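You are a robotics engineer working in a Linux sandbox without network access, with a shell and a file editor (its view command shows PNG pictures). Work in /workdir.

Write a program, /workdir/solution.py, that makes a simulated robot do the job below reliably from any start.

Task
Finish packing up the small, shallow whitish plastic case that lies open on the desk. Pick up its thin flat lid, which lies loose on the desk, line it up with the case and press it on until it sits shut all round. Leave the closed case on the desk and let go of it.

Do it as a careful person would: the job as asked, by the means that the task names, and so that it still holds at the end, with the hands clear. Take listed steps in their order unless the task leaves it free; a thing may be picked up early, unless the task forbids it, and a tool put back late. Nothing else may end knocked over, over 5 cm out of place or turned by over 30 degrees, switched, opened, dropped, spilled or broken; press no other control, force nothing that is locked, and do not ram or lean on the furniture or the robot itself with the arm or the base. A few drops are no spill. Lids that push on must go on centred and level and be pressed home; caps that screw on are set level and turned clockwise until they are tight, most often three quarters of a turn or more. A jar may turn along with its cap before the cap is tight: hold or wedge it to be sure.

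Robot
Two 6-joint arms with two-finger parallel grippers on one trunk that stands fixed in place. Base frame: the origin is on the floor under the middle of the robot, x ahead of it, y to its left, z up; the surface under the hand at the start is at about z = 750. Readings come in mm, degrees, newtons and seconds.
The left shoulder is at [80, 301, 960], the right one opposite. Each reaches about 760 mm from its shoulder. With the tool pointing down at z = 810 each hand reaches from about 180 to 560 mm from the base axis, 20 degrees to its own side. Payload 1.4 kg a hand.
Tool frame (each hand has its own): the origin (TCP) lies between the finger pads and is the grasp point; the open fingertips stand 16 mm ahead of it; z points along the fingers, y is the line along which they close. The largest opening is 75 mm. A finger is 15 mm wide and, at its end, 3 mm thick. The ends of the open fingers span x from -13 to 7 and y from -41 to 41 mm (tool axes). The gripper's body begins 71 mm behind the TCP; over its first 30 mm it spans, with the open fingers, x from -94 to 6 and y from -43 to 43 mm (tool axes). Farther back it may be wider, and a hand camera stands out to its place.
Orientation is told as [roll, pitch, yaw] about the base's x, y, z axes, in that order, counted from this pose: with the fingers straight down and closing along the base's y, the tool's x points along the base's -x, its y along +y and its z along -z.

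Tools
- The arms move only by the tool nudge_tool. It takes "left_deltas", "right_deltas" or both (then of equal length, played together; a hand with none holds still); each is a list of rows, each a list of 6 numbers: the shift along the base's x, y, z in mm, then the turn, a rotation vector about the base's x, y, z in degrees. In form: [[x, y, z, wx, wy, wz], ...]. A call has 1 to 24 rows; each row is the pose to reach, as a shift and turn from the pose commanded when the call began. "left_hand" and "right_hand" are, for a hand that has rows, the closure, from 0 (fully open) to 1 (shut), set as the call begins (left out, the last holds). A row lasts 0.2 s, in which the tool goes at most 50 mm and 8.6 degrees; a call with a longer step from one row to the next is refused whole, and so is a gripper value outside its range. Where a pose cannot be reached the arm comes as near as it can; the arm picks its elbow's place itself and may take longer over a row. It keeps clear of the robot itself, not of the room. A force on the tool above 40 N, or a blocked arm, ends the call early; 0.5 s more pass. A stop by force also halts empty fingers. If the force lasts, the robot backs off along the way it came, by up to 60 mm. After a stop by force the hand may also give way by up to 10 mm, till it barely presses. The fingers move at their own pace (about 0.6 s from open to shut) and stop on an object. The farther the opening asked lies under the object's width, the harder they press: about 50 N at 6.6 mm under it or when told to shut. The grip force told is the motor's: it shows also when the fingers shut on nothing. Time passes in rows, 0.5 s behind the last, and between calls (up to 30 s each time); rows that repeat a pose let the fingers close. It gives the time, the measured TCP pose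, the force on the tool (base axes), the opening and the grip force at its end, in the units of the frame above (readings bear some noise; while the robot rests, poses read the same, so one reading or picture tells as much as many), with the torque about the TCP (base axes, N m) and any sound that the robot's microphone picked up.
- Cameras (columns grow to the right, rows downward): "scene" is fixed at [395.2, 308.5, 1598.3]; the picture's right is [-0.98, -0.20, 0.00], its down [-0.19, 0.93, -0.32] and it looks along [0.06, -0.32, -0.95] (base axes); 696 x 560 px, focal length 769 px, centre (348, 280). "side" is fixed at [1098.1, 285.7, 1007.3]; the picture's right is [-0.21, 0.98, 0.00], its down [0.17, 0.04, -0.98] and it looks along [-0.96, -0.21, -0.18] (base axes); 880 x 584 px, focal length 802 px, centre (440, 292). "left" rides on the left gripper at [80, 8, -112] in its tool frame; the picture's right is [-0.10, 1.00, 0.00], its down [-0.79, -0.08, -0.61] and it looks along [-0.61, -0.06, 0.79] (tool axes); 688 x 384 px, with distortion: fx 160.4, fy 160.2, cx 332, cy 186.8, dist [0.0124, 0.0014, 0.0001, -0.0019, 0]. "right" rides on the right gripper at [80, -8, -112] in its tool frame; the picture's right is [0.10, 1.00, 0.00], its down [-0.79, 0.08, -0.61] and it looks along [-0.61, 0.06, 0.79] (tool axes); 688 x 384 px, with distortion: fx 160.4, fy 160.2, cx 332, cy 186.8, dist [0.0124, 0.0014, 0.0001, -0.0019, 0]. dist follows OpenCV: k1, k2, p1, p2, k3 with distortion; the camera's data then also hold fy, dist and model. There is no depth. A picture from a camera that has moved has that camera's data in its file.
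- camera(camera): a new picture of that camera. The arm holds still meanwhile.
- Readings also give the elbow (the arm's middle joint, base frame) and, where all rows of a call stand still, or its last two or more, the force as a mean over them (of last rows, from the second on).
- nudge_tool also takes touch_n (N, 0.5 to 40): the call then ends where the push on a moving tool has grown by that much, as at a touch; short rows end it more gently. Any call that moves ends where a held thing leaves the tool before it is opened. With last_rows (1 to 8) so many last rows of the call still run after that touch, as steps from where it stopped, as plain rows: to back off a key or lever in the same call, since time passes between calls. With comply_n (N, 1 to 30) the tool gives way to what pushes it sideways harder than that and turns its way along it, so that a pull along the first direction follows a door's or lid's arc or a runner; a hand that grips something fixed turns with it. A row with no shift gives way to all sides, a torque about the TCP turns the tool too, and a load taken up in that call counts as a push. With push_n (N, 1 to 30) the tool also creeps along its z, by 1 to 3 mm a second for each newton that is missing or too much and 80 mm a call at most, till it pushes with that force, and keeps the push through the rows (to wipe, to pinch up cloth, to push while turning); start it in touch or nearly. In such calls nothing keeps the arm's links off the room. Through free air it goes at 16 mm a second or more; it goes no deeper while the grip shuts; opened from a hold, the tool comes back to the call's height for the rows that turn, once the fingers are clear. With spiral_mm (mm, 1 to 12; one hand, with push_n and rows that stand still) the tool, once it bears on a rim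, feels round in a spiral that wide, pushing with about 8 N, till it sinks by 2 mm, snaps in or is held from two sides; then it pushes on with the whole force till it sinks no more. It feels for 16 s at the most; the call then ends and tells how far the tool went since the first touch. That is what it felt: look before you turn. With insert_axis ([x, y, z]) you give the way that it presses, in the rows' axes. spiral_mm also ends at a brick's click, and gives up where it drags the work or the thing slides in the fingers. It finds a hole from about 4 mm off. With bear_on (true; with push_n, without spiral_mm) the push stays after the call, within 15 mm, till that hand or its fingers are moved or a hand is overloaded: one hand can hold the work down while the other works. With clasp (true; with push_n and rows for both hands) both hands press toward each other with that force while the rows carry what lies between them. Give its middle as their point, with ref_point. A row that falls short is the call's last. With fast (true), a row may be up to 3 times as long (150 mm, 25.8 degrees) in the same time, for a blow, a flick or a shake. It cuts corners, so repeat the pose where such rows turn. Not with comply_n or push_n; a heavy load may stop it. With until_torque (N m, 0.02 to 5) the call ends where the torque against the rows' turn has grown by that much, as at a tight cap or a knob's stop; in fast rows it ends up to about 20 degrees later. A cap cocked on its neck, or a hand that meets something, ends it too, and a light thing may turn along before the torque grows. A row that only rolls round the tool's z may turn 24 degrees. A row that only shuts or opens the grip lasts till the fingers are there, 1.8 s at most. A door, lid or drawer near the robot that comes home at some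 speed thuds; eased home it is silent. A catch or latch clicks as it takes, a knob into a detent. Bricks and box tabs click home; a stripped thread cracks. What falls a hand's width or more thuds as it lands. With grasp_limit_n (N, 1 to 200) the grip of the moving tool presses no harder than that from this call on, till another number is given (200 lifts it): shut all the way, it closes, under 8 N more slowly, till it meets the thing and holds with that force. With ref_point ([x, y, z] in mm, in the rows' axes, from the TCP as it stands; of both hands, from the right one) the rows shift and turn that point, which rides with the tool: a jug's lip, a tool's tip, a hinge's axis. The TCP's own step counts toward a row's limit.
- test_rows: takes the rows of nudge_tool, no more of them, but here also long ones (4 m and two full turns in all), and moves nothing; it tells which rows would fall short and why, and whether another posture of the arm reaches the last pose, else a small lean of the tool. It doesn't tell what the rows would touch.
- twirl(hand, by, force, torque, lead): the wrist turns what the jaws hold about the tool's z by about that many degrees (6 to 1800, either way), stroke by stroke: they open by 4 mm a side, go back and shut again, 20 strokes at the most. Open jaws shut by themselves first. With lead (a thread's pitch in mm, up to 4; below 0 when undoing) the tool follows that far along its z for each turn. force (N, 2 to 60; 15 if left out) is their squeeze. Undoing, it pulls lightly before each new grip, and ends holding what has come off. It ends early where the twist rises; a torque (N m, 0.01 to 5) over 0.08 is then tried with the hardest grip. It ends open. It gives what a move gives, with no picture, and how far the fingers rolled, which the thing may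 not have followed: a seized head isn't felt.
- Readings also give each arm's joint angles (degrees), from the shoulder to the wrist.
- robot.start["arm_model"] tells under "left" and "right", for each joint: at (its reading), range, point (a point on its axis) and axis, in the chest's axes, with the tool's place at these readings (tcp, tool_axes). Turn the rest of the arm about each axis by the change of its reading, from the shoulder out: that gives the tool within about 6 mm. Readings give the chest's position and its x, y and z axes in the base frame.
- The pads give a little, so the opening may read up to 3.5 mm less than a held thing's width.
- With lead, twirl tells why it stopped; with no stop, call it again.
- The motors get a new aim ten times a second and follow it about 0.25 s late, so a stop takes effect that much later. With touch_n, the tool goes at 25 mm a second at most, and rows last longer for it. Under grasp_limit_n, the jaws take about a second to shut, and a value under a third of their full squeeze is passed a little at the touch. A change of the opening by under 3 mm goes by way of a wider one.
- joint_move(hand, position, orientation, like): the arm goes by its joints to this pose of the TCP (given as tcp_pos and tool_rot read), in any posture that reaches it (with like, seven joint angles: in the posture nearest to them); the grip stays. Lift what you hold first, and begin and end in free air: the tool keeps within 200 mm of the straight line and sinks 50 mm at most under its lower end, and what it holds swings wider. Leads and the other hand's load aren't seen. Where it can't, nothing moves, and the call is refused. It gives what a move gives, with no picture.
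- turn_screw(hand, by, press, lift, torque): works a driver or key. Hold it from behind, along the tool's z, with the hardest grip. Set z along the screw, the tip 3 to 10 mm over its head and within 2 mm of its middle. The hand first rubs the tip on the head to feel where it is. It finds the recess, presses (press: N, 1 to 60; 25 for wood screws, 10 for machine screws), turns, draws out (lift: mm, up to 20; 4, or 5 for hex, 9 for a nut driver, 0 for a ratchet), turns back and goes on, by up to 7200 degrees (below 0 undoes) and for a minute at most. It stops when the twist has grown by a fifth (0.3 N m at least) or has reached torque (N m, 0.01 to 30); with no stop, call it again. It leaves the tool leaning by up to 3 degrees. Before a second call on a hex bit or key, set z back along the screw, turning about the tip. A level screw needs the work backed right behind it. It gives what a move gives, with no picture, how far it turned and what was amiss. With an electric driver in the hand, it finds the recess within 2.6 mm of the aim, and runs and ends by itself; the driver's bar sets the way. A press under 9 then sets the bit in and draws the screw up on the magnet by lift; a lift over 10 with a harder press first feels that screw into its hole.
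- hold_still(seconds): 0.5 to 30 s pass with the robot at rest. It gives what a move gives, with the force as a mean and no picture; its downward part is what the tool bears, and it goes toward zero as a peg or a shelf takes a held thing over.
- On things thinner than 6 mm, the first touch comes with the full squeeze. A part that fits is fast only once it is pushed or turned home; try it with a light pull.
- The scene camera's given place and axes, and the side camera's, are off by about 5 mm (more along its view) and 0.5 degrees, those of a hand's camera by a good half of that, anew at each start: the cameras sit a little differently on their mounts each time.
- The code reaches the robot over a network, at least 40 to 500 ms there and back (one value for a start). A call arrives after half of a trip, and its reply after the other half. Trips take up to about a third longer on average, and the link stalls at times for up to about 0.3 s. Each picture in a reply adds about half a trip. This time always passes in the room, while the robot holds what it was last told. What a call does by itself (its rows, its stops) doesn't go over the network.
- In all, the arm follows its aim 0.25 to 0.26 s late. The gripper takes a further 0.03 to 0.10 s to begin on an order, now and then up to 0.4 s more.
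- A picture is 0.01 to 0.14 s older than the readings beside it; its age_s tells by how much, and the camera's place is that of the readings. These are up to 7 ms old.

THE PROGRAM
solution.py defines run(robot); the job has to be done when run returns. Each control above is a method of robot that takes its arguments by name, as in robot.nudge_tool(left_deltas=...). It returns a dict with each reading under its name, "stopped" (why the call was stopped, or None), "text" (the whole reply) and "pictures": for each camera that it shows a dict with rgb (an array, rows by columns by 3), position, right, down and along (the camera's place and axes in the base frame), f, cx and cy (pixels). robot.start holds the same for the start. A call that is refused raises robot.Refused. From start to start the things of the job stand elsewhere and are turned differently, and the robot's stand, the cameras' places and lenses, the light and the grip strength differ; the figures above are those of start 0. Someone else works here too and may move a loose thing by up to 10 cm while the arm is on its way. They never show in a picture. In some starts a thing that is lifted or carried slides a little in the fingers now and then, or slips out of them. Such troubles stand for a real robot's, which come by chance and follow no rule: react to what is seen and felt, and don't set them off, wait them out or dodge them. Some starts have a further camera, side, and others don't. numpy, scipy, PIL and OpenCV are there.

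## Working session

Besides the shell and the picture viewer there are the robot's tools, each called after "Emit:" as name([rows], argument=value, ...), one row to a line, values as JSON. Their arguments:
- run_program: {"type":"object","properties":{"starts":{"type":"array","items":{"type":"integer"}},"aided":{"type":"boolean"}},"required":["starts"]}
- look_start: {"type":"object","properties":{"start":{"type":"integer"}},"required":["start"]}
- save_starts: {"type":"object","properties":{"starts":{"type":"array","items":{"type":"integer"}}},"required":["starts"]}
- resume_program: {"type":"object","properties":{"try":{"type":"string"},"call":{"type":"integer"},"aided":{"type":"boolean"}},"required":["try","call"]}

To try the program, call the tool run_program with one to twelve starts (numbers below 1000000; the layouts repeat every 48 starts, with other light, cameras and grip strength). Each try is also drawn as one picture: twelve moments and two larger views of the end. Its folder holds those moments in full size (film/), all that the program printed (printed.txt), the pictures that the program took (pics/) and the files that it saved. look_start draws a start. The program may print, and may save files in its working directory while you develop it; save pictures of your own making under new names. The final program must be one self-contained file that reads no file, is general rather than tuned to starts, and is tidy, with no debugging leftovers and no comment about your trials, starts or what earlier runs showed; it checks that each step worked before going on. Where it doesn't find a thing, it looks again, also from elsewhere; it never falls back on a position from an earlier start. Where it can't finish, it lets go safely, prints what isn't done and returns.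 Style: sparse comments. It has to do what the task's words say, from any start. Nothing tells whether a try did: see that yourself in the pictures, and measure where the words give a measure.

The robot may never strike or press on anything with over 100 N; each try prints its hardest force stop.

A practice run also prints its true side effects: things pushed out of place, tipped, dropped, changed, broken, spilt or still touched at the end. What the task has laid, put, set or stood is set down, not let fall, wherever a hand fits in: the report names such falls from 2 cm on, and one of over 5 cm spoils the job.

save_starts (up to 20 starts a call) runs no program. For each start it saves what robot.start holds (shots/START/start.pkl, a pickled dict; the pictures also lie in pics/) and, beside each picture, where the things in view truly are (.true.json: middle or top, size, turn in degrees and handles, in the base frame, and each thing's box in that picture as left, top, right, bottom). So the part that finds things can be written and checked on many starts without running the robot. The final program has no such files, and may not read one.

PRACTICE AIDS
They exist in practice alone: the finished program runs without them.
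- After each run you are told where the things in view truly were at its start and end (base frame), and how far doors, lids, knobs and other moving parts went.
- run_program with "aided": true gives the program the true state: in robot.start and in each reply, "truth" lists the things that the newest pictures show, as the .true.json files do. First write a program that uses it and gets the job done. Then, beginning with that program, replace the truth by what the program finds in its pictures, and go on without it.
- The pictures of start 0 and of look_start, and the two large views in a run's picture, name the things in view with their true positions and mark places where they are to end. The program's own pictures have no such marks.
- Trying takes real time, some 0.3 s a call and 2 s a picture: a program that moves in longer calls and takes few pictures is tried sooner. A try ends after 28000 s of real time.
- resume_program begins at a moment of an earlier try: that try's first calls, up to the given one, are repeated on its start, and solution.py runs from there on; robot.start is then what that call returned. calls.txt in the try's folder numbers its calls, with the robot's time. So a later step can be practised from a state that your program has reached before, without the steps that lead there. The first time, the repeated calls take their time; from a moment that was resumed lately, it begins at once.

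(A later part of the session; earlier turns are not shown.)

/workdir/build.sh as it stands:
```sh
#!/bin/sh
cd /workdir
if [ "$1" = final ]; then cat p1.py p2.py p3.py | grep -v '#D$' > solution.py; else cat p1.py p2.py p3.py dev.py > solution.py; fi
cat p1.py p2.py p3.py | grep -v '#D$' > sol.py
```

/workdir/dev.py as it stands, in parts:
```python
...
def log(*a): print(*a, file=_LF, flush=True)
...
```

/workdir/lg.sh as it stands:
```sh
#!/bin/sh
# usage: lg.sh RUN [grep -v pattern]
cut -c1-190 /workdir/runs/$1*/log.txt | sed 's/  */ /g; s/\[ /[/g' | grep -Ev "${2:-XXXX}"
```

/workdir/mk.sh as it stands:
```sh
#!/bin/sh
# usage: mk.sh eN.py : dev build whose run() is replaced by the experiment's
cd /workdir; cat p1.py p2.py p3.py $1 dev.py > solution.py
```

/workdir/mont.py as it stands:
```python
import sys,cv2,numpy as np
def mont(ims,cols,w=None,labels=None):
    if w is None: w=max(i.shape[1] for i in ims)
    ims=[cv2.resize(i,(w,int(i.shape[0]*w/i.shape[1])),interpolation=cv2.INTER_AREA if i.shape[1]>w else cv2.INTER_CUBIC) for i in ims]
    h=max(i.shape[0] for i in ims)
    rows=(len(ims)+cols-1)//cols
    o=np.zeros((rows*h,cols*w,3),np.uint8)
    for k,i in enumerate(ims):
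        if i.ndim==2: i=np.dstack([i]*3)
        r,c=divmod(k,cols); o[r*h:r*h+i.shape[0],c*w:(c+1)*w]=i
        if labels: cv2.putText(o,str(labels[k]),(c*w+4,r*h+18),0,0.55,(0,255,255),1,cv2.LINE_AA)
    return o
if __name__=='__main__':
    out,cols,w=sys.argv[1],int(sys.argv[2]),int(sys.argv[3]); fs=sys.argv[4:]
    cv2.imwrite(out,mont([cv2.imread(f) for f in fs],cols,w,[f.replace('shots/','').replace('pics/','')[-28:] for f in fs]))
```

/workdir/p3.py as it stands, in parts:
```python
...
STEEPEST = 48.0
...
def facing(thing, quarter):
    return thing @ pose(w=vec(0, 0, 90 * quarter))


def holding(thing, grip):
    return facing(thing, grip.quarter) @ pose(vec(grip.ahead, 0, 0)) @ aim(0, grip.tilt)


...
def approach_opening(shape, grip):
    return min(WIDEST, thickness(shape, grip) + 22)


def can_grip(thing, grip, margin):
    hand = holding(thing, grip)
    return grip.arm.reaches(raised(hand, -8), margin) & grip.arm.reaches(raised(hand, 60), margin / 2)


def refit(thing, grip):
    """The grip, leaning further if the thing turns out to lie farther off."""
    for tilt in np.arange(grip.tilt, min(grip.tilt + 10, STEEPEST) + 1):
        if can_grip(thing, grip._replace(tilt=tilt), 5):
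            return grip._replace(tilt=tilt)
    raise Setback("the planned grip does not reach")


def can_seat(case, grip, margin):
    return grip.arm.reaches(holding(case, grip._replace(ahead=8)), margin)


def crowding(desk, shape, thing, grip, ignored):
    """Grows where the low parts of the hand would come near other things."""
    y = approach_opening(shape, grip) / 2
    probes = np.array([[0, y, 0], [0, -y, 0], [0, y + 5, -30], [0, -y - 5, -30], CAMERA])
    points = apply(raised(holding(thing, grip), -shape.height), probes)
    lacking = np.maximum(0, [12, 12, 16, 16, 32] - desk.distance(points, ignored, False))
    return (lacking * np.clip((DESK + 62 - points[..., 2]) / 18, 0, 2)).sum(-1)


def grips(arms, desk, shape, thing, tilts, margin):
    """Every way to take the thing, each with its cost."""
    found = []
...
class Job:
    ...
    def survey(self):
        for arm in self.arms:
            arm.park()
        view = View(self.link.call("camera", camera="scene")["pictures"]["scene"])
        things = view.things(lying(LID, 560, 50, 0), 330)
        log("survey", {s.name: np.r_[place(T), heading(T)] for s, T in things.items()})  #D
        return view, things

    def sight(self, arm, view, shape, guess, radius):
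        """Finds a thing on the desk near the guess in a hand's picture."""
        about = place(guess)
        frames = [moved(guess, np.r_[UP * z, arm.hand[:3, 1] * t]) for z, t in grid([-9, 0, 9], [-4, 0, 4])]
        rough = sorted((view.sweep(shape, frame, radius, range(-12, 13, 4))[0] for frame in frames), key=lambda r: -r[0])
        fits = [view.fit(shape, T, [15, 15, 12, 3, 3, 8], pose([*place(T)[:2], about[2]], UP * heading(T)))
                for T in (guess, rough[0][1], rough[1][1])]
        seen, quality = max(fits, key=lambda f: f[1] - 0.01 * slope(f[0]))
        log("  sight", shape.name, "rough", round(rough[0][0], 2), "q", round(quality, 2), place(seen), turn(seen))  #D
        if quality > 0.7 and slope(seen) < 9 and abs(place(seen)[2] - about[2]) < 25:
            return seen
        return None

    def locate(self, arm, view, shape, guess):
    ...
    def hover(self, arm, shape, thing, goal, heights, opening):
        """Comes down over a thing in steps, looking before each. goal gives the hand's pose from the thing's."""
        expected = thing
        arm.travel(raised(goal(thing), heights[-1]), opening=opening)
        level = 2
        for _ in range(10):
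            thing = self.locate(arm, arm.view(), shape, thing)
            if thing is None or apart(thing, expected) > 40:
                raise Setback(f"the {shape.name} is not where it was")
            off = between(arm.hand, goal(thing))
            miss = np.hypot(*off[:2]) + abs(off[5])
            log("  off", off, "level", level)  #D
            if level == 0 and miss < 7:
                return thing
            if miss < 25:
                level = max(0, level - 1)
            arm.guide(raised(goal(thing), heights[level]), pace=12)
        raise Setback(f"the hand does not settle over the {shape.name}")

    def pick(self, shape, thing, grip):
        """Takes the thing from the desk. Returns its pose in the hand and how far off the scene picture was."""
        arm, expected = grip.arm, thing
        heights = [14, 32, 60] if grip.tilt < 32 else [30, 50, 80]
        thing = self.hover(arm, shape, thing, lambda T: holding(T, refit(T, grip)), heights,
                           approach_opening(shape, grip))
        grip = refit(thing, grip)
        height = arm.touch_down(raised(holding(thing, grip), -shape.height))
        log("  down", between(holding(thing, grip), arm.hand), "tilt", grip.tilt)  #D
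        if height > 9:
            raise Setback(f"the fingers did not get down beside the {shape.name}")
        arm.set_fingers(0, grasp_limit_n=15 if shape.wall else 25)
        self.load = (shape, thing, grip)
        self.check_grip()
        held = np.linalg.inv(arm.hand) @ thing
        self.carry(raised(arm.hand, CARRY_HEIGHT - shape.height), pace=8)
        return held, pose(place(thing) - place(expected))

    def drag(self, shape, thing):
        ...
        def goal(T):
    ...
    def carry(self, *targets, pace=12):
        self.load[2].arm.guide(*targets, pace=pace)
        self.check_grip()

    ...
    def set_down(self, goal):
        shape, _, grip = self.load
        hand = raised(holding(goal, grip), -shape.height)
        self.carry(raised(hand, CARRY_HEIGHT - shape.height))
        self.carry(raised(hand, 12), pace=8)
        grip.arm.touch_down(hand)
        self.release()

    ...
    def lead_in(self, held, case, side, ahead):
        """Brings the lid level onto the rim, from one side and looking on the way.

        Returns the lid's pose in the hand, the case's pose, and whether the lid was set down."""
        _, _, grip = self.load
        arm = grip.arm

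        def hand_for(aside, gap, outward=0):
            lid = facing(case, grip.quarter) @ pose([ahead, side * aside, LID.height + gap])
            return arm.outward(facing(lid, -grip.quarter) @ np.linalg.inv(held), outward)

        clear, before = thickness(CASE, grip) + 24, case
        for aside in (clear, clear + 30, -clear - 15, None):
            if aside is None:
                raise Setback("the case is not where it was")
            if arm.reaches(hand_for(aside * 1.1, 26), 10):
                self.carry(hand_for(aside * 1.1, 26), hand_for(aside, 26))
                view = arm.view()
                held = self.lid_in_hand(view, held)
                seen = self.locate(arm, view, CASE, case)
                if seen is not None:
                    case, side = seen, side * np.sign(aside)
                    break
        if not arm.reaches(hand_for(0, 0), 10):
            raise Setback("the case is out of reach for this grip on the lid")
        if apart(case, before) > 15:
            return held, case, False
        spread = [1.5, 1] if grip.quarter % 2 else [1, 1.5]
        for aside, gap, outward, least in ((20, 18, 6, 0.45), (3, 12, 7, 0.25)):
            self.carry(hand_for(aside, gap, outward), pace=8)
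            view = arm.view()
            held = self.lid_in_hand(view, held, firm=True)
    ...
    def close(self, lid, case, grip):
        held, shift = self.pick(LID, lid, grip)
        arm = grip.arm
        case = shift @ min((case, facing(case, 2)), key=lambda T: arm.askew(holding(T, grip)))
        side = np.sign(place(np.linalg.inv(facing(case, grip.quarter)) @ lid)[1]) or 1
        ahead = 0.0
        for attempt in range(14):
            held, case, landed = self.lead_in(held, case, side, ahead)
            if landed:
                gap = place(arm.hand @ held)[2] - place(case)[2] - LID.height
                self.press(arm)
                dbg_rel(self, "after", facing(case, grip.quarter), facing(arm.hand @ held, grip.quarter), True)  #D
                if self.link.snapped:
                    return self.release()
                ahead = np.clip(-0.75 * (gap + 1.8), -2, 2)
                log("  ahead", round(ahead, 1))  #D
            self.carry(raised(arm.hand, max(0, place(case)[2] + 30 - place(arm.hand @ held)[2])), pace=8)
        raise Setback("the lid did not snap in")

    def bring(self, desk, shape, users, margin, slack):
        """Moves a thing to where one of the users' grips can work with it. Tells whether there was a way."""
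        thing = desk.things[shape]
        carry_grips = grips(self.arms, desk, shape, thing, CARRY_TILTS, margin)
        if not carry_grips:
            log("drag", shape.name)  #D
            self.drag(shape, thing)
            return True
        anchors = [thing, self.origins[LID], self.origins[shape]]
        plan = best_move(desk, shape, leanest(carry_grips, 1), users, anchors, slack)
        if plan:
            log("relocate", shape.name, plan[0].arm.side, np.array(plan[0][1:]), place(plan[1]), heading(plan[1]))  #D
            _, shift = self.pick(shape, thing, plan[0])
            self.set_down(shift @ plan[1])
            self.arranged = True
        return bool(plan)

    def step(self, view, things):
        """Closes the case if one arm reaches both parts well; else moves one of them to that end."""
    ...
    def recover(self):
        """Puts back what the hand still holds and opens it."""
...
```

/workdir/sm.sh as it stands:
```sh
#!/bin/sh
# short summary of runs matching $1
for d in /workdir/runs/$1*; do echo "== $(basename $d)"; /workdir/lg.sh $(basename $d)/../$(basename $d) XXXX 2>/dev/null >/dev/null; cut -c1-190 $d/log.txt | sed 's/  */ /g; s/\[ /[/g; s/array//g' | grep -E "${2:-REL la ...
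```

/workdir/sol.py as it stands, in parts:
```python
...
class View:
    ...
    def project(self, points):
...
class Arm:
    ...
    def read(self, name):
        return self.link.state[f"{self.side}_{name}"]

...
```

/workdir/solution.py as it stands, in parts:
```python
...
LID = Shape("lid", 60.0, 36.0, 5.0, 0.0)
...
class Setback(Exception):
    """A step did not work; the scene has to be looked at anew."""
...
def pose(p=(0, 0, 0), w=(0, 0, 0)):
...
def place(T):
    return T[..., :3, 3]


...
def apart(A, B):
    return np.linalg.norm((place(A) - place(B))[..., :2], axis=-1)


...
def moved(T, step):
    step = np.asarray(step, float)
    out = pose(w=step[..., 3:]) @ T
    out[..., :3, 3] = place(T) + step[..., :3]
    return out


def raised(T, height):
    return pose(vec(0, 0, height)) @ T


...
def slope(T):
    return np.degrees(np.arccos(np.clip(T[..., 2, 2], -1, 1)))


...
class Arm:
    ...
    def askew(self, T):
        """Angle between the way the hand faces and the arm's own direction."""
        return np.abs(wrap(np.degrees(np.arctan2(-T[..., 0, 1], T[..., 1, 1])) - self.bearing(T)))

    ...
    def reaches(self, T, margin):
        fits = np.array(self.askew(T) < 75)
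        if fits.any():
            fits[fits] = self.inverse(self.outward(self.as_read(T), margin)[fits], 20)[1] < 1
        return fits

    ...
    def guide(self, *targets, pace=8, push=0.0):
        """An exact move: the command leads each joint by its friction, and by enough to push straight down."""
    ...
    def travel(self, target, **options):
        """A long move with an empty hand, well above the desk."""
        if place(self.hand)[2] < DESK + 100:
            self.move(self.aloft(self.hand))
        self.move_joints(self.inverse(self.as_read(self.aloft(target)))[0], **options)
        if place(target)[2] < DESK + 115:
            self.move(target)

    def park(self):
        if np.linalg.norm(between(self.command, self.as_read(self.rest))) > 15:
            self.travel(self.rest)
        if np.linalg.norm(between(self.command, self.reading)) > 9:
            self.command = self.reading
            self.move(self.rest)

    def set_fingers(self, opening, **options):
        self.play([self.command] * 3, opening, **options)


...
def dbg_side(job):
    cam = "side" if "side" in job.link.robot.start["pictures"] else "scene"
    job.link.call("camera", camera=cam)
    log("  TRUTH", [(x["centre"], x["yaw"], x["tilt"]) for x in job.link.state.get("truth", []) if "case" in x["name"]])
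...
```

```bash
cd /workdir && ./sm.sh 025 'REL land|REL after|SNAP|SETBACK|relocate|direct|drag|ahead|!!|survey|TRUTH' | sed "s/'lid': //; s/'case': //; s/755. , //; s/762. , //; s/; the commanded pose is now the measured one//" | cut -c1-150
```

```text
== 025_start10
survey {([541.6, -47.6, 45. ]), ([631.3, -20.7, 145. ])}
relocate case left [2. 42. -6.] [540. -135. 762.] 158.9639902868931
 !! ['stopped in row 10 (left hand): the held thing left the tool']
SETBACK the left arm was stopped: stopped in row 10 (left hand): the held thing left the tool
survey {([540.2, -47.6, 45. ]), ([591.9, -60.8, 150. ])}
relocate case right [2. 42. -6.] [540. -135. 762.] -161.0360097131069
SETBACK the case is not where it was
survey {([540.2, -47.6, 45. ]), ([591.9, -60.8, 150. ])}
relocate case right [2. 42. -6.] [540. -135. 762.] -161.0360097131069
SETBACK the case is not where it was
survey {([540.2, -47.6, 45. ]), ([591.9, -60.8, 150. ])}
relocate case left [2. 42. -6.] [540. -135. 762.] 158.9639902868931
survey {([541.6, -47.6, 45. ]), ([549.3, -134.5, 160. ])}
direct right [0. 20. -0.] 24
 REL land [0.4 1.5 1.5] [0.1 -0.1 -0.4] TRUE [2.8 1.1 0.5] yaw 0 tilt 1 case [554 -139 756]
SNAP False 20
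 REL after [1.9 1.1 0.3] [-0.3 -0.2 -0.8] TRUE [3.7 1.5 -0.5] yaw 0 tilt 2 case [554 -139 756]
 ahead -2.0
 REL land [-3.9 -1.1 1.8] [-0.6 0.4 -0.2] TRUE [-2.4 -2. 0.5] yaw 1 tilt 0 case [555 -138 756]
SNAP False 20
 REL after [-2.4 -0.1 2. ] [-0.8 0.3 -0.6] TRUE [-1.9 -0.7 0.5] yaw 0 tilt 1 case [555 -138 756]
 ahead -2.0
SETBACK the case is out of reach for this grip on the lid
survey {([542.3, -48.3, 45. ]), ([552.4, -134.5, 160. ])}
direct right [0. 26. -0.] 30
 REL land [-1.8 0.7 -0.8] [-0.2 0.1 -0.4] TRUE [0.9 0.4 0.5] yaw 1 tilt 2 case [554 -138 756]
SNAP True 14
 REL after [-2.4 1.9 -2.4] [-0.2 0.2 -0.9] TRUE [0. -0. -1.5] yaw 1 tilt 1 case [555 -138 757]
survey {([556.8, -137.2, 160. ])}
== 025_start2
survey {([473.7, -54.7, 45. ]), ([657.8, 141. , 72. ])}
relocate case left [3. 36. -0.] [495. 30. 762.] 37.176345388893495
SETBACK the case is not where it was
survey {([473.7, -54.7, 45. ]), ([657.8, 141. , 72. ])}
relocate case left [3. 36. -0.] [495. 30. 762.] 37.176345388893495
survey {([473.7, -54.7, 45. ]), ([499.6, 33.3, 40. ])}
direct right [0. 22. -0.] 23
SETBACK the case is not where it was
survey {([473. , -55.4, 45. ]), ([499.6, 33.3, 40. ])}
direct right [0. 24. -0.] 25
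 REL land [0.3 -0.2 0.1] [-0.2 -0.1 -0. ] TRUE [0. -0. -0.5] yaw -1 tilt 0 case [502 40 756]
SNAP True 14
 REL after [-0.2 -1. -0.5] [-0.3 0.2 -0.1] TRUE [0. -0. -0.5] yaw -2 tilt 0 case [502 40 756]
survey {([504.6, 33.2, 35. ])}
== 025_start20
survey {([473.7, -119.7, 45. ]), ([679.5, -73.7, 45. ])}
drag case
 TRUTH [([682.0, -75.0, 756.0], -135.0, 0), ([474.0, -120.0, 752.0], -135.0, 0)]
 TRUTH [([645.0, -90.0, 756.0], -138.0, 0), ([474.0, -120.0, 752.0], -135.0, 0)]
survey {([473.7, -119.7, 45. ]), ([645.1, -88.9, 43. ])}
relocate case right [0. 39. -3.] [480. -210. 762.] 12.091962797036762
survey {([473.7, -119.7, 45. ]), ([491.3, -212. , 13. ])}
direct right [0. 6. -0.] 8
 REL land [-0.3 0.6 -1.4] [0.1 -0.1 -0.1] TRUE [0. -0. 0.5] yaw -1 tilt 1 case [490 -213 756]
SNAP True 14
 REL after [0. 2. -2.1] [0.2 -0.1 0.1] TRUE [0. -0. -0.5] yaw -1 tilt 1 case [490 -213 756]
survey {([492.9, -213.3, 15. ])}
== 025_start26
survey {([504.1, -15.8, 45. ]), ([730.5, 96.3, 100. ])}
drag case
 TRUTH [([737.0, 99.0, 756.0], 97.0, 0), ([509.0, -14.0, 752.0], -135.0, 0)]
 TRUTH [([685.0, 115.0, 756.0], 98.0, 0), ([509.0, -14.0, 752.0], -135.0, 0)]
survey {([504.1, -15.8, 45. ]), ([679.9, 112.8, 100. ])}
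drag case
 TRUTH [([690.0, 114.0, 756.0], 100.0, 0), ([509.0, -14.0, 752.0], -135.0, 0)]
 TRUTH [([643.0, 129.0, 756.0], 98.0, 0), ([509.0, -14.0, 752.0], -135.0, 0)]
survey {([504.1, -15.8, 45. ]), ([637.9, 126.7, 100. ])}
relocate case left [3. 36. -0.] [540. 75. 762.] 64.88057699797307
survey {([504.1, -15.8, 45. ]), ([543.3, 77.5, 67. ])}
direct left [3. 20. -0.] 36
 REL land [-0.6 -1.3 -1.6] [-0.1 0.2 -0.1] TRUE [0.9 0.4 -0.5] yaw -2 tilt 3 case [547 79 757]
SNAP True 14
 REL after [-0.1 -1.9 -2.6] [-0.3 0.1 -0.1] TRUE [0. -0. -1.5] yaw -2 tilt 2 case [548 79 757]
survey {([546.3, 77.4, 65. ])}
== 025_start27
survey {([473.7, 24.5, 45. ]), ([534. , 261.9, 110. ])}
relocate case left [3. 6. -0.] [405. 75. 762.] 47.38238107379358
 !! ['stopped in row 5 (left hand): the held thing left the tool']
SETBACK the left arm was stopped: stopped in row 5 (left hand): the held thing left the tool
survey {([473.7, 24.5, 45. ]), ([531.9, 267.5, 110. ])}
relocate case left [3. 6. -0.] [405. 75. 762.] 47.38238107379358
survey {([473.7, 24.5, 45. ]), ([408. , 83.2, 45. ])}
direct right [0. 16. -0.] 17
 REL land [-0.9 -0.3 -0. ] [-0.4 0.5 0. ] TRUE [0. -0. 0.5] yaw 1 tilt 1 case [408 80 756]
SNAP True 14
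 REL after [-2. -0.7 -0.8] [-0.5 0.8 -0.1] TRUE [0. -0. -1.5] yaw 1 tilt 0 case [408 79 756]
survey {([410.8, 83.2, 45. ])}
== 025_start30
survey {([514.7, -77.3, 45. ]), ([700.3, 92. , 28. ])}
drag case
 TRUTH [([697.0, 83.0, 756.0], 26.0, 0), ([509.0, -85.0, 752.0], -135.0, 0)]
 TRUTH [([655.0, 97.0, 756.0], 29.0, 0), ([509.0, -85.0, 752.0], -135.0, 0)]
survey {([514.7, -77.3, 45. ]), ([659.7, 105.3, 30. ])}
drag case
 TRUTH [([658.0, 97.0, 756.0], 29.0, 0), ([509.0, -85.0, 752.0], -135.0, 0)]
 TRUTH [([614.0, 112.0, 756.0], 31.0, 0), ([509.0, -85.0, 752.0], -135.0, 0)]
survey {([514.7, -77.3, 45. ]), ([617.6, 120.2, 30. ])}
relocate case left [3. 33. -0.] [480. 15. 762.] 36.86335055443733
survey {([514.7, -77.3, 45. ]), ([483.2, 13.3, 35. ])}
direct right [0. 16. -0.] 18
 REL land [1.4 0.3 -2. ] [0. -0.2 0.1] TRUE [0.8 -0.6 0.5] yaw 2 tilt 1 case [477 7 756]
SNAP True 14
 REL after [0.8 0.4 -2. ] [0. 0. 0.1] TRUE [-0. 0. -1.5] yaw 2 tilt 1 case [477 6 757]
survey {([486.8, 13.4, 35. ])}
== 025_start31
survey {([543.7, -46.9, 45. ]), ([747.4, 173.4, 10. ])}
drag case
 TRUTH [([748.0, 170.0, 756.0], 10.0, 0), ([544.0, -49.0, 752.0], -135.0, 0)]
 TRUTH [([704.0, 179.0, 756.0], 5.0, 0), ([544.0, -49.0, 752.0], -135.0, 0)]
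survey {([543.7, -46.9, 45. ]), ([704. , 183.1, 5. ])}
relocate case left [0. 45. -9.] [555. 75. 762.] -24.451211508449965
survey {([543.7, -46.9, 45. ]), ([556.4, 69.4, 160. ])}
relocate lid right [0. 21. -0.] [495. 0. 755.] -14.60197940937374
survey {([493.7, -0.6, 165. ]), ([556.4, 69.4, 160. ])}
direct left [2. 24. -0.] 26
 REL land [3.1 -0.9 -1.9] [0.1 -0.9 0.2] TRUE [-0. -0. 0.5] yaw 0 tilt 1 case [561 65 756]
SNAP True 14
 REL after [3.3 -1.4 -2.5] [0.1 -1. 0.1] TRUE [-0. -0. -1.5] yaw 0 tilt 0 case [561 65 756]
survey {([563.1, 66.2, 155. ])}
== 025_start4
survey {([437. , -80.1, 45. ]), ([643. , 102.6, 110. ])}
relocate case left [3. 42. -3.] [420. 15. 762.] 81.206479327816
survey {([437. , -80.1, 45. ]), ([422.7, 8. , 79. ])}
direct right [0. 6. -0.] 10
 !! ['stopped in row 6 (right hand): the held thing left the tool']
SETBACK the right arm was stopped: stopped in row 6 (right hand): the held thing left the tool
survey {([417.2, -57.5, 45. ]), ([422.7, 8. , 79. ])}
direct right [0. 6. -0.] 10
 REL land [0.4 -0.3 0.1] [0.3 -0. -0. ] TRUE [0.1 -1. 0.5] yaw 0 tilt 0 case [423 5 756]
SNAP True 14
 REL after [0.2 -0.3 -1. ] [0.9 -0.1 -0.1] TRUE [-0. 0. -0.5] yaw 0 tilt 1 case [424 5 756]
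survey {([425. , 9.8, 80. ])}
== 025_start5
survey {([475.1, -43.3, 45. ]), ([591.8, 25.3, 135. ])}
relocate case left [2. 33. -0.] [465. -135. 762.] 162.16634582208246
survey {([475.1, -43.3, 45. ]), ([467.9, -131.3, 165. ])}
direct right [0. 6. -0.] 10
 REL land [0. 1.4 -3.9] [0.1 -0.2 0.1] TRUE [0. -0. 0.5] yaw 1 tilt 1 case [467 -136 756]
SNAP True 14
 REL after [0.5 1.3 -4.6] [-0. -0.2 0. ] TRUE [0. -0. -1.5] yaw 0 tilt 1 case [467 -136 757]
survey {([472. , -131.4, 165. ])}
== 025_start9
survey {([509.8, -12.9, 45. ]), ([678.4, 218.7, 110. ])}
relocate case left [3. 39. -1.5] [510. 90. 762.] 64.98477987692495
survey {([509.8, -12.9, 45. ]), ([518.3, 86. , 65. ])}
direct left [3. 20. -0.] 36
 REL land [1.5 -1.1 -2.7] [-0.1 -0.4 -0. ] TRUE [0. -0. -0.5] yaw 1 tilt 1 case [518 84 756]
SNAP True 14
 REL after [1.1 -1.7 -3.2] [-0.1 -0.3 -0.1] TRUE [0. -0. -1.5] yaw 1 tilt 0 case [518 84 756]
survey {([523.3, 84.8, 65. ])}
```

View /workdir/runs/025_start31/film.png

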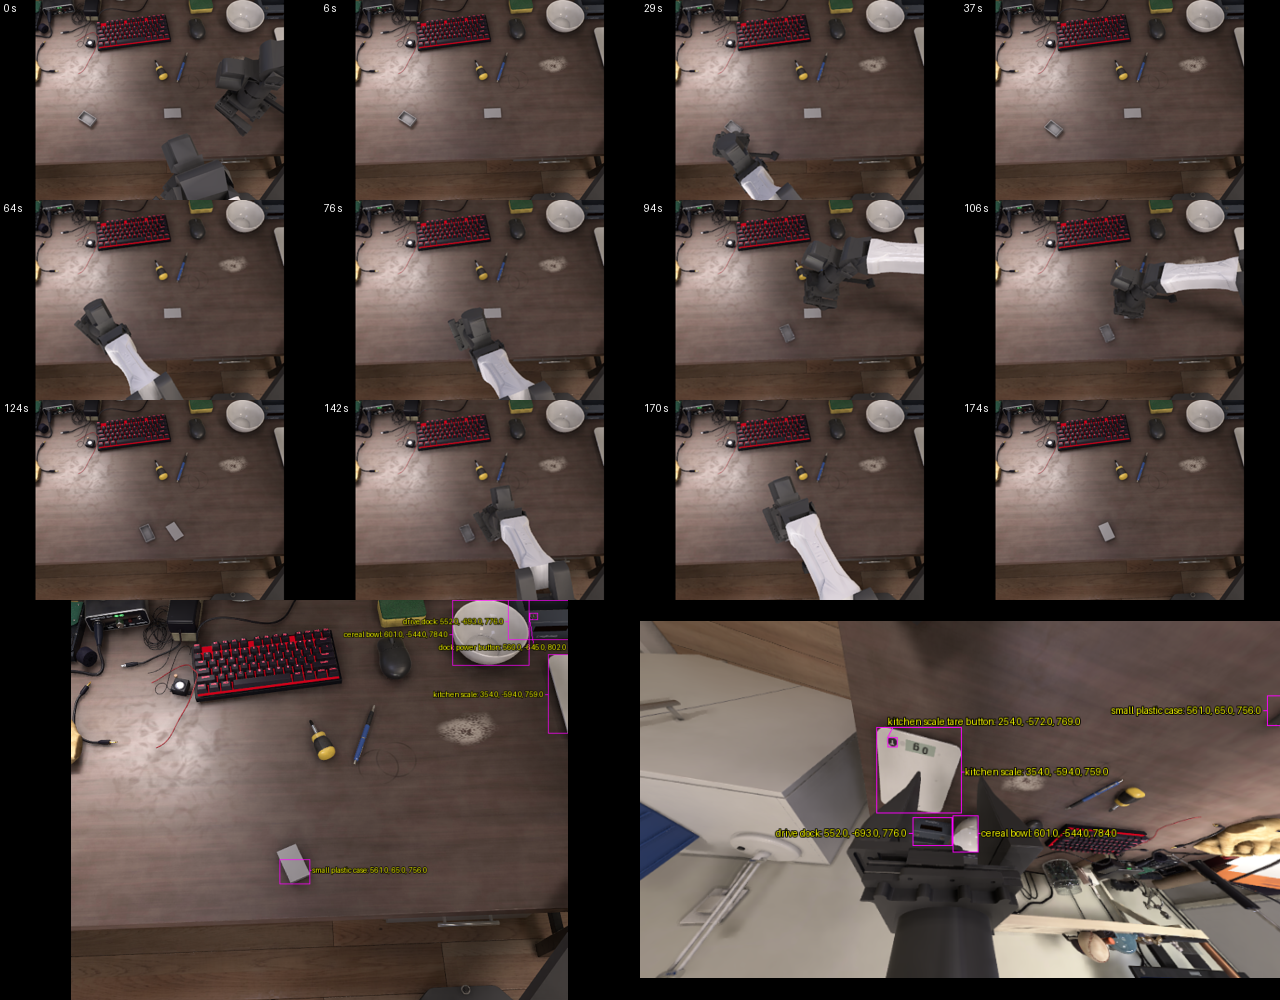

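```bash
cd /workdir && cat > end.py <<'E'
import pickle,glob,sys
for d in sorted(glob.glob(f'runs/{sys.argv[1]}*')):
    P=pickle.load(open(d+'/pics.pkl','rb'))
    t={x['name']:x for x in P[-1][2].get('truth',[])}
    print(d,P[-1][1],[(t[k]['centre'],t[k]['yaw'],t[k]['tilt']) for k in('small plastic case','plastic case lid') if k in t])
E
python3 end.py 025; ./lg.sh 025_start10 | grep -B9 "SETBACK the case is not" | cut -c1-150;  ./lg.sh 025_start2/ XXXX >/dev/null 2>&1; cut -c1-150 runs/025_start2/log.txt | sed 's/  */ /g' | grep -B12 "SETBACK the case is not"
```

```text
runs/025_start10 scene [([555.0, -138.0, 756.0], 158.0, 0)]
runs/025_start2 scene [([502.0, 40.0, 756.0], 39.0, 0)]
runs/025_start20 scene [([491.0, -212.0, 756.0], -166.0, 0), ([491.0, -212.0, 763.0], -167.0, 0)]
runs/025_start26 scene [([548.0, 79.0, 756.0], 69.0, 0)]
runs/025_start27 scene [([408.0, 79.0, 756.0], 45.0, 0), ([408.0, 79.0, 763.0], -134.0, 0)]
runs/025_start30 scene [([477.0, 7.0, 756.0], 33.0, 0)]
runs/025_start31 scene [([561.0, 65.0, 756.0], -22.0, 0)]
runs/025_start4 scene [([424.0, 5.0, 756.0], 82.0, 0)]
runs/025_start5 scene [([467.0, -136.0, 756.0], 164.0, 0), ([467.0, -136.0, 763.0], 165.0, 0)]
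runs/025_start9 scene [([518.0, 84.0, 756.0], -114.0, 0)]
 sight case rough 0.83 q 0.88 [591.2 -70.1 756.2] [-3.4 0.5 148.1]
 off [-0.4 -9.1 -88.2 -1.2 -3.1 -1.5] level 2
 r t55.6 [581.1 -63.6 811.4] lag [-2.5 -0.4 -6.7 0.2 1.1 -0.5] Fz -0.3 op 55.9
 [pic 6 right t55.6]
 sight case rough 0.68 q 0.75 [589.4 -65.8 760.5] [0.8 1.6 148. ]
 off [4. 1.9 -50.7 -1.5 0.7 0.4] level 1
 r t57.9 [582.3 -61.2 791.3] lag [-0.5 0.8 4.5 0.8 0.3 -0.7] Fz 1.0 op 55.9
 [pic 7 right t57.9]
 sight case rough 0.63 q 0.59 [586.8 -62.9 764.1] [1.4 1.3 147.4]
SETBACK the case is not where it was
--
 sight case rough 0.78 q 0.86 [589.3 -67.5 762.9] [-0.7 -0.8 147.9]
 off [0.2 -9.2 -82.8 0.1 -1.3 -1.7] level 2
 r t79.1 [583.2 -61.8 817. ] lag [-2.8 4.6 -1.1 0.1 0.7 0.2] Fz 0.8 op 55.9
 [pic 10 right t79.1]
 sight case rough 0.6 q 0.76 [589.5 -67.4 761.7] [1. 0.5 147.4]
 off [2.1 -2.2 -55.3 -0.6 1.1 -0.2] level 1
 r t81.5 [584.5 -61.1 793.2] lag [-1.9 3.7 6.5 0. -0.1 -0.2] Fz 0.5 op 55.9
 [pic 11 right t81.5]
 sight case rough 0.62 q 0.69 [587. -64.9 763.9] [1.8 1.8 145.2]
SETBACK the case is not where it was
 l t2.2 [272.3 450.4 939.6] lag [-0.7 1.2 -0.4 -0.2 0.8 -0.2] Fz 1.8 op 75.0
 r t5.5 [ 274.3 -452.2 937.1] lag [ 1.3 -3.2 -2.9 -0.3 0.6 -0.2] Fz -0.4 op 74.8
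 [pic 0 scene t5.5]
survey {'lid': array([473.7, -54.7, 755. , 45. ]), 'case': array([657.8, 141. , 762. , 72. ])}
 cost case 60.0
relocate case left [ 3. 36. -0.] [495. 30. 762.] 37.176345388893495
 l t15.0 [642.8 144.5 870.6] lag [-3.9 0.6 5.6 -0.1 0.2 0.2] Fz -1.2 op 75.0
 l t16.4 [656.5 140.8 847.7] lag [-1.4 -0.2 5.7 -0.1 0.1 0.2] Fz 0.0 op 75.0
 [pic 1 left t16.4]
 sight case rough 0.5 q 0.53 [664.2 143. 758.3] [-2.7 -8.4 79. ]
SETBACK the case is not where it was
--
 r t80.0 [475.3 -44.6 784.9] lag [-1.7 -0.7 2.1 0.5 0.3 -0.2] Fz 1.1 op 57.6
 [pic 8 right t80.0]
 sight lid rough 1.0 q 1.0 [475.5 -43.8 754.9] [-0.1 -0.3 46.2]
 off [ 0. 0.7 -30.1 -0.1 -0.5 -0.1] level 1
 r t82.6 [475.6 -42.7 768.6] lag [ 3.6 2.1 7. 0.6 -0.4 0.3] Fz 1.5 op 57.6
 [pic 9 right t82.6]
 sight lid rough 1.0 q 1.0 [475.3 -43.5 754.6] [ 0.5 -0.1 46.1]
 off [ -0.3 -0.9 -14. 0.4 -0.1 -0.2] level 0
 r t86.0 [473.4 -45.8 752.9] lag [ 1. 0.2 16.3 -0.4 -0.1 0.2] Fz 7.4 op 57.8
 down [-1.9 -2.2 -2.1 -0.4 0.7 -0.1] tilt 22.0
 r t88.4 [475.6 -44.9 752.9] lag [ 3.2 1.1 16.4 -0.1 -0.8 0.1] Fz 7.6 op 35.0
 r t90.4 [474.6 -46.2 787.2] lag [ -3.2 -3.1 -10.3 -1.1 1.1 0.1] Fz -3.0 op 35.0
SETBACK the case is not where it was
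```

```bash
cd /workdir && cat > ov.py <<'E'
# usage: ov.py "[('run',idx)]" : crops of hand pictures round the case (true place), enlarged
import pickle,sys,cv2,glob,numpy as np
from mont import mont
from sol import *
ims=[];lab=[]
for r,i in eval(sys.argv[1]):
    _,cam,st=pickle.load(open(f'runs/{r}/pics.pkl','rb'))[i]
    p=st['pictures'][cam];im=p['rgb'][...,::-1]
    t={x['name']:x for x in st['truth']}
    u,v=View(p).project(np.array(t[sys.argv[2] if len(sys.argv)>2 else 'small plastic case']['centre'])).astype(int)
    R=70 if cam!='scene' else 50
    u=np.clip(u,R,im.shape[1]-R);v=np.clip(v,R,im.shape[0]-R)
    ims.append(im[v-R:v+R,u-R:u+R]);lab.append(f'{r[-3:]}:{i}')
cv2.imwrite('v/c.png',mont(ims,3,420,lab))
E
python3 ov.py "[('025_start10',5),('025_start10',6),('025_start10',7),('025_start10',11),('025_start2',1),('025_start2',3)]"; python3 - <<'E'
import pickle,types
from sol import *
np.set_printoptions(precision=1,suppress=True,linewidth=200)
print(open('runs/025_start2/log.txt').read().split('SETBACK')[1][:1800])
E
```

```text
 the case is not where it was
   l t19.7 [646.8 142.7 854.4] lag [ -1.3  -0.4 -10.6   0.2   0.8  -0.1] Fz -1.3 op 75.0
   l t24.0 [274.9 449.9 938.5] lag [ 1.9  0.7 -1.5 -0.2 -0.  -0. ] Fz -1.1 op 75.0
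   [pic 2 scene t24.0]
survey {'lid': array([473.7, -54.7, 755. ,  45. ]), 'case': array([657.8, 141. , 762. ,  72. ])}
  cost case 60.0
relocate case left [ 3. 36. -0.] [495.  30. 762.] 37.176345388893495
   l t33.9 [644.7 142.7 868.6] lag [-2.1 -1.3  3.6 -0.   0.1  0.2] Fz -0.5 op 75.0
   l t35.3 [655.5 139.5 845.1] lag [-2.3 -1.5  3.1 -0.   0.2  0.2] Fz -0.3 op 75.0
   [pic 3 left t35.3]
  sight case rough 0.69 q 0.88 [662.7 143.8 762.1] [ 0.2 -0.9 75.3]
  off [  6.4   3.4 -83.2   0.7  -0.8   3.1] level 2
   l t38.3 [662.2 142.7 811.2] lag [ 2.8  0.7  8.6 -0.1 -0.4 -0.3] Fz 0.9 op 75.0
   [pic 4 left t38.3]
  sight case rough 0.78 q 0.98 [661.7 141.8 762.1] [-0.5  0.8 74.4]
  off [ -0.2  -0.1 -49.1  -1.    0.1  -0.9] level 1
   l t41.0 [661.3 142.2 792.5] lag [ 1.3 -2.4  9.9 -0.  -0.7  0.2] Fz 1.6 op 75.0
   [pic 5 left t41.0]
  sight case rough 0.89 q 0.99 [664.1 144.3 761.3] [-0.7 -0.2 74.5]
  off [  2.5   2.4 -31.2  -0.4  -0.6   0. ] level 0
   l t45.5 [663.8 145.8 752.3] lag [ 2.9 -0.9 17.7  0.2 -0.5  0.4] Fz 4.0 op 75.0
  down [-0.   1.3 -9.7  0.3  0.2  0.2] tilt 36.0
   l t48.1 [668.5 146.8 752.8] lag [ 7.5 -0.  18.1  0.3 -1.8  0.5] Fz 3.6 op 55.8
   l t50.0 [666.3 147.4 778.4] lag [ -4.7   1.2 -13.8   0.6   1.    0.2] Fz -1.7 op 55.8
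   l t54.5 [499.9  33.2 777.9] lag [-1.2  2.5 -7.4  0.7  0.8  0.8] Fz -1.2 op 55.8
   l t55.9 [501.   34.5 761.1] lag [ 2.5 -1.6  6.7  0.1 -0.4  0.4] Fz 2.1 op 55.8
   l t57.8 [506.1  30.9 752.6] lag [ 8.6 -4.3 16.1 -0.8 -1.7  0.3] Fz 5.0 op 55.8
   l t59.9 [506.   30.2 753.4] lag [ 8.5 -5.  16.9 -0.7 -1.8  0.3] Fz 0.6 op 74.9
   l 
```

View /workdir/v/c.png

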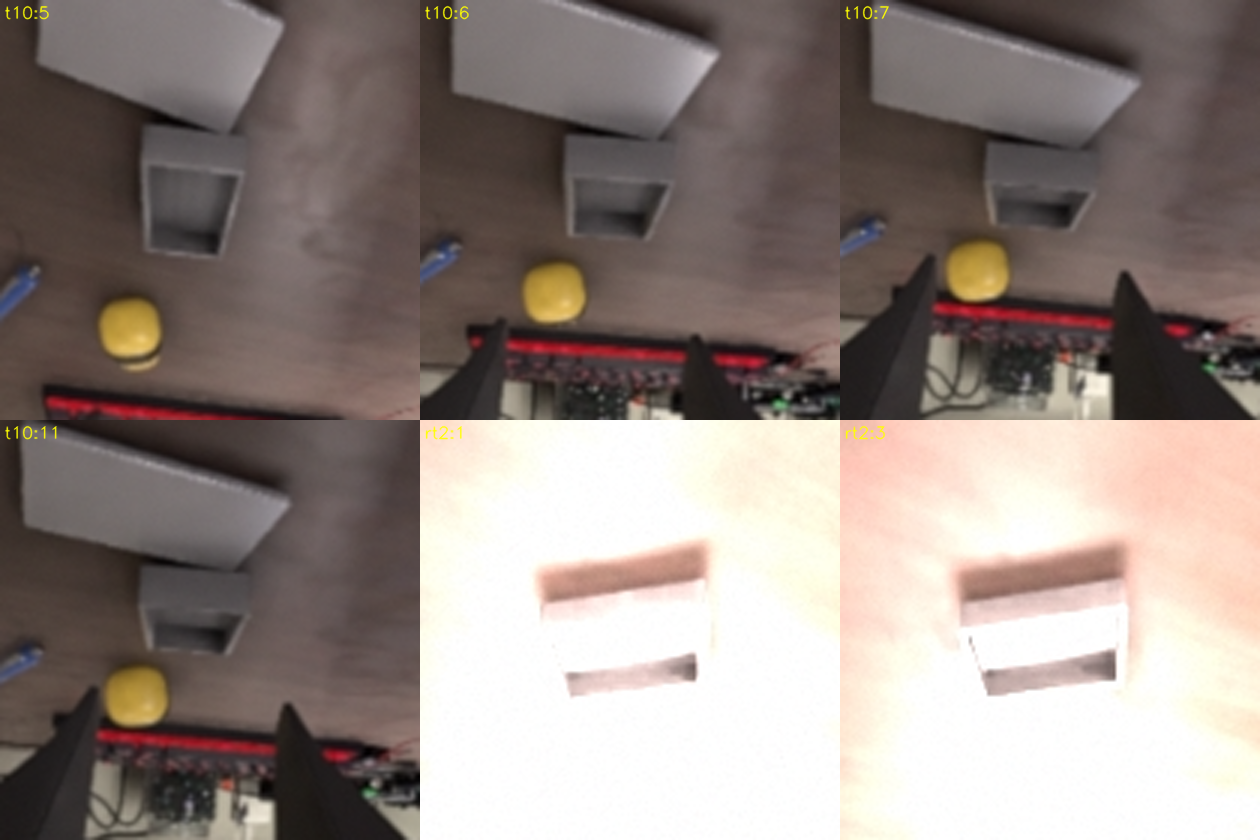

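```bash
cd /workdir && for d in runs/02[1-5]*; do grep -H -A1 -E "sight .* q 0\.[0-6]" $d/log.txt | sed 's/runs.//; s/.log.txt//; s/  */ /g' | cut -c1-130 | grep -v "^--"; done | head -70; echo; for d in runs/02[3-5]*; do grep -E "REL low|REL land|SNAP" $d/log.txt | sed 's/  */ /g; s/\[ /[/g' | awk -v n=$(basename $d) '/REL low/{l=$3" "$4" "$5; for(i=1;i<=NF;i++) if($i=="TRUE") lt=$(i+1)" "$(i+2)} /REL land/{m=$3" "$4" "$5; for(i=1;i<=NF;i++) if($i=="TRUE") mt=$(i+1)" "$(i+2)} /SNAP/{print n, "low",l,"T",lt,"| land",m,"T",mt,$2}'; done
```

```text
021_start0: sight case rough 0.21 q 0.42 [583.3 199.3 779.9] [-0.5 -4.5 38.8]
021_start0-SETBACK the case is not where it was
021_start10: sight case rough 0.15 q 0.21 [ 534.5 -155.2 766.9] [ -3.6 -3.4 -10.4]
021_start10- r t75.3 [ 511.5 -194.3 786.3] lag [-1.4 2.2 -4.6 0.2 0.4 -0.1] Fz -0.7 op 35.3
021_start10: sight case rough 0.17 q 0.24 [ 546.7 -162. 779.2] [ 0.8 4.1 -21.3]
021_start10- sight case rough 0.77 q 0.99 [ 514.5 -214.6 755.6] [ -1.1 1. -14.9]
021_start2: sight case rough 0.49 q 0.56 [667.6 142.9 754.2] [-9.4 -5.6 73.4]
021_start2-SETBACK the case is not where it was
021_start6: sight case rough 0.31 q 0.45 [594.1 186.5 763.3] [ 8.5 -5.4 132.1]
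021_start6- sight case rough 1.0 q 1.0 [610.2 219.1 762.3] [ 0.3 -0.3 127.6]
021_start8: sight case rough 0.15 q 0.14 [604.6 108.1 761.2] [ 2.2 -0.6 83.5]
021_start8- sight case rough 0.97 q 1.0 [541.4 76.7 763.4] [ 0.2 -0.7 90.4]
023_start14: sight case rough 0.36 q 0.67 [449.1 51.4 760.7] [ -3.4 -10.7 29. ]
023_start14-SETBACK the case is not where it was
023_start14: sight case rough 0.37 q 0.51 [435.8 43.4 764.5] [-1.6 -3.3 30.7]
023_start14-SETBACK the case is not where it was
023_start21: sight case rough 0.2 q 0.15 [583.3 262.3 768.9] [-2. -2.2 12.3]
023_start21- sight case rough 0.98 q 1.0 [560.1 210. 760.1] [ 0.3 -0.5 7. ]
023_start22: sight case rough 0.37 q 0.44 [363.5 49.6 764.1] [ 0.2 0.6 43.7]
023_start22-SETBACK the case is not where it was
023_start22: sight case rough 0.39 q 0.63 [369.2 44.4 762.9] [-0.2 -0.4 43.6]
023_start22-SETBACK the case is not where it was
025_start10: sight case rough 0.63 q 0.59 [586.8 -62.9 764.1] [ 1.4 1.3 147.4]
025_start10-SETBACK the case is not where it was
025_start10: sight case rough 0.62 q 0.69 [587. -64.9 763.9] [ 1.8 1.8 145.2]
025_start10-SETBACK the case is not where it was
025_start2: sight case rough 0.5 q 0.53 [664.2 143. 758.3] [-2.7 -8.4 79. ]
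025_start2-SETBACK the case is not where it was

023_start11 low [-0.4 1.6 0.6] T [-1.5 2.8 | land [-0.7 1.5 -1.8] T [-2.9 2.8 False
023_start11 low [0.3 0.7 2.7] T [-0.1 1.4 | land [-1.5 0.9 -1.2] T [-0. 0. True
023_start14 low [-1. 0.1 2. T [-0.4 1.4 | land [0.7 0.6 0.3] T [-0. -0. True
023_start19 low [0.2 0.4 1.5] T [1. 0.1 | land [0.6 0.9 -1.6] T [0.1 -1. True
023_start21 low [-0.5 -0.2 1.8] T [-1.3 0.5 | land [-0.6 -0.5 -2.8] T [-0. -0. True
023_start22 low [-0.3 -1.2 2.8] T [-0. 0. | land [-1.7 -0.5 -0.6] T [-0. 0. True
023_start36 low [-0.4 -0.8 1.7] T [0. -0. | land [-0.8 -0.8 0.1] T [0. -0. True
024_start1 low [0.2 -1.3 1.2] T [0. 0. | land [0.6 -1.3 -0.4] T [-0. 1. True
024_start26 low [-0.6 0.3 1. T [-1.3 0.5 | land [-1.9 -1.2 -2.9] T [-3.6 0.5 False
024_start26 low [-0.2 -0.1 1.1] T [-0.9 -0.4 | land [0.5 0.2 -2.9] T [-2.7 0.9 True
024_start29 low [-0.8 1.4 1.2] T [-2.9 2.7 | land [-0.8 1.2 -1.1] T [-2.9 2.7 False
024_start29 low [-1.5 1.6 1.8] T [-2.2 2. | land [-3.2 1.5 -1.7] T [-3.6 2. False
024_start29 low [-1. -0.6 2. T [0.7 -0.7 | land [-0.8 1.1 -0.3] T [0.7 -0.7 True
024_start7 low [0.2 -1.2 1.9] T [0. -0. | land [-0. -1.4 0.4] T [0. -0. True
025_start10 low [-0.7 -0.6 3.7] T [2.8 1.1 | land [0.4 1.5 1.5] T [2.8 1.1 False
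025_start10 low [-4.7 -2.5 3.3] T [-3.3 -2.4 | land [-3.9 -1.1 1.8] T [-2.4 -2. False
025_start10 low [-2.2 0.1 1.2] T [0. -0. | land [-1.8 0.7 -0.8] T [0.9 0.4 True
025_start2 low [0.2 -0.6 2.3] T [0. -0. | land [0.3 -0.2 0.1] T [0. -0. True
025_start20 low [-1. 2. 2.9] T [-1.8 1.4 | land [-0.3 0.6 -1.4] T [0. -0. True
025_start26 low [-0.6 -0.9 1.7] T [-0.9 -0.4 | land [-0.6 -1.3 -1.6] T [0.9 0.4 True
025_start27 low [-1.2 -0.9 2.4] T [-0.7 -0.7 | land [-0.9 -0.3 -0. T [0. -0. True
025_start30 low [0.3 0.2 1.7] T [0.6 0.8 | land [1.4 0.3 -2. T [0.8 -0.6 True
025_start31 low [-1. 0.4 1.8] T [-0. -0. | land [3.1 -0.9 -1.9] T [-0. -0. True
025_start4 low [0.4 0.5 1.1] T [-0. 0. | land [0.4 -0.3 0.1] T [0.1 -1. True
025_start5 low [0.5 -0.4 2.4] T [-1. -0.3 | land [0. 1.4 -3.9] T [0. -0. True
025_start9 low [-0.7 -1.2 1.1] T [-0.9 -0.4 | land [1.5 -1.1 -2.7] T [0. -0. True
```

```bash
cd /workdir
python3 - <<'E'
s=open('p3.py').read()
def rep(a,b):
    global s
    assert s.count(a)==1,(s.count(a),a)
    s=s.replace(a,b)
a=s.index('def refit(');b=s.index('def crowding(')
s=s[:a]+'''def can_seat(case, grip, margin):
    return grip.arm.reaches(holding(case, grip._replace(ahead=8)), margin)


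def refit(thing, grip, goal):
    """The grip, leaning further if the thing or its goal turns out to lie farther off."""
    every = grip._replace(tilt=np.minimum(grip.tilt + np.arange(11), STEEPEST))
    reaching = can_grip(thing, every, 5)
    if not reaching.any():
        raise Setback("the planned grip does not reach")
    serving = reaching & can_seat(goal, every, 12) & (every.tilt <= grip.tilt + 6)
    return grip._replace(tilt=every.tilt[(serving if serving.any() else reaching).argmax()])


'''+s[b:]
rep('''        if quality > 0.7 and slope(seen) < 9 and abs(place(seen)[2] - about[2]) < 25:
''','''        clear = quality > (0.55 if rough[0][0] > 0.55 else 0.7)
        if clear and slope(seen) < 9 and abs(place(seen)[2] - about[2]) < 25:
''')
rep('''        level = 2
        for _ in range(10):
            thing = self.locate(arm, arm.view(), shape, thing)
            if thing is None or apart(thing, expected) > 40:
                raise Setback(f"the {shape.name} is not where it was")
''','''        level, misses = 2, 0
        for _ in range(12):
            seen = self.locate(arm, arm.view(), shape, thing)
            if seen is None and misses < 2:
                level, misses = 2 if level == 1 else 1, misses + 1
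                arm.guide(raised(goal(thing), heights[level]), pace=12)
                continue
            if seen is None or apart(seen, expected) > 40:
                raise Setback(f"the {shape.name} is not where it was")
            thing = seen
''')
rep('''    def pick(self, shape, thing, grip):
        """Takes the thing from the desk. Returns its pose in the hand and how far off the scene picture was."""
        arm, expected = grip.arm, thing
        heights = [14, 32, 60] if grip.tilt < 32 else [30, 50, 80]
        thing = self.hover(arm, shape, thing, lambda T: holding(T, refit(T, grip)), heights,
                           approach_opening(shape, grip))
        grip = refit(thing, grip)
''','''    def pick(self, shape, thing, grip, goal):
        """Takes the thing from the desk. Returns its pose in the hand, and its goal as the hand's camera has it."""
        arm, expected = grip.arm, thing

        def shifted(T):
            return pose(place(T) - place(expected)) @ goal

        heights = [14, 32, 60] if grip.tilt < 32 else [30, 50, 80]
        thing = self.hover(arm, shape, thing, lambda T: holding(T, refit(T, grip, shifted(T))), heights,
                           approach_opening(shape, grip))
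        grip = refit(thing, grip, shifted(thing))
''')
rep('''        return held, pose(place(thing) - place(expected))
''','''        return held, shifted(thing)
''')
rep('''        held, shift = self.pick(LID, lid, grip)
        arm = grip.arm
        case = shift @ min((case, facing(case, 2)), key=lambda T: arm.askew(holding(T, grip)))
''','''        arm = grip.arm
        case = min((case, facing(case, 2)), key=lambda T: arm.askew(holding(T, grip)))
        held, case = self.pick(LID, lid, grip, case)
''')
rep('''            _, shift = self.pick(shape, thing, plan[0])
            self.set_down(shift @ plan[1])
''','''            self.set_down(self.pick(shape, thing, *plan)[1])
''')
rep('''            if arm.reaches(hand_for(aside * 1.1, 26), 10):
                self.carry(hand_for(aside * 1.1, 26), hand_for(aside, 26))
''','''            outward = next((d for d in (0, -10, -20) if arm.reaches(hand_for(aside * 1.1, 26, d), 8)), None)
            if outward is not None:
                self.carry(hand_for(aside * 1.1, 26, outward), hand_for(aside, 26, outward))
''')
rep("        if not arm.reaches(hand_for(0, 0), 10):","        if not arm.reaches(hand_for(0, 0), 4):")
open('p3.py','w').write(s)
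E
cat > e15.py <<'E'


class Dropper(Job):
    def lead_in(self, held, case, side, ahead):
        self.n = 0
        self.ctx = (held, case)
        return Job.lead_in(self, held, case, side, ahead)

    def covers(self, held):
        rng = np.random.default_rng()
        _, _, grip = self.load
        arm = grip.arm
        a = rng.uniform(-20, 22)
        d = rng.normal(0, 3)
        now = facing(arm.hand @ held, grip.quarter)
        side = np.sign((np.linalg.inv(facing(self.ctx[1], grip.quarter)) @ now)[1, 3])
        arm.guide(pose(now[:3, :3] @ [d, side * a, 0]) @ moved(arm.hand, [0, 0, 0, 0, 0, rng.normal(0, 6)]))
        log("DROP", round(20 + a), round(d))
        arm.set_fingers(60)
        self.load = None
        arm.guide(raised(arm.hand, 40))
        self.dropped = (arm, grip, self.ctx[1])
        raise Setback("dropped")


def run(robot):
    job = Dropper(robot)
    job.dropped = None
    for _ in range(5):
        try:
            view, things = job.survey()
            if job.dropped:
                break
            job.step(view, things)
        except Setback as setback:
            log("SETBACK", setback)
            job.recover()
    arm, grip, case = job.dropped
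    dbg_side(job)
    arm.travel(raised(holding(case, grip), 60))
    arm.view()
    arm.guide(raised(holding(case, grip), 32))
    arm.view()
    log("  TRUTH", [(x["centre"], x["yaw"], x["tilt"]) for x in job.link.state.get("truth", []) if "case" in x["name"]])
    _pk.dump((arm.side, arm.lean, arm.rise, case, grip[1:]), open("ctx.pkl", "wb"))
    arm.park()
E
./build.sh dev; ./mk.sh e15.py; python3 -c "import ast;ast.parse(open('solution.py').read())"
```

```text
(no output)
```

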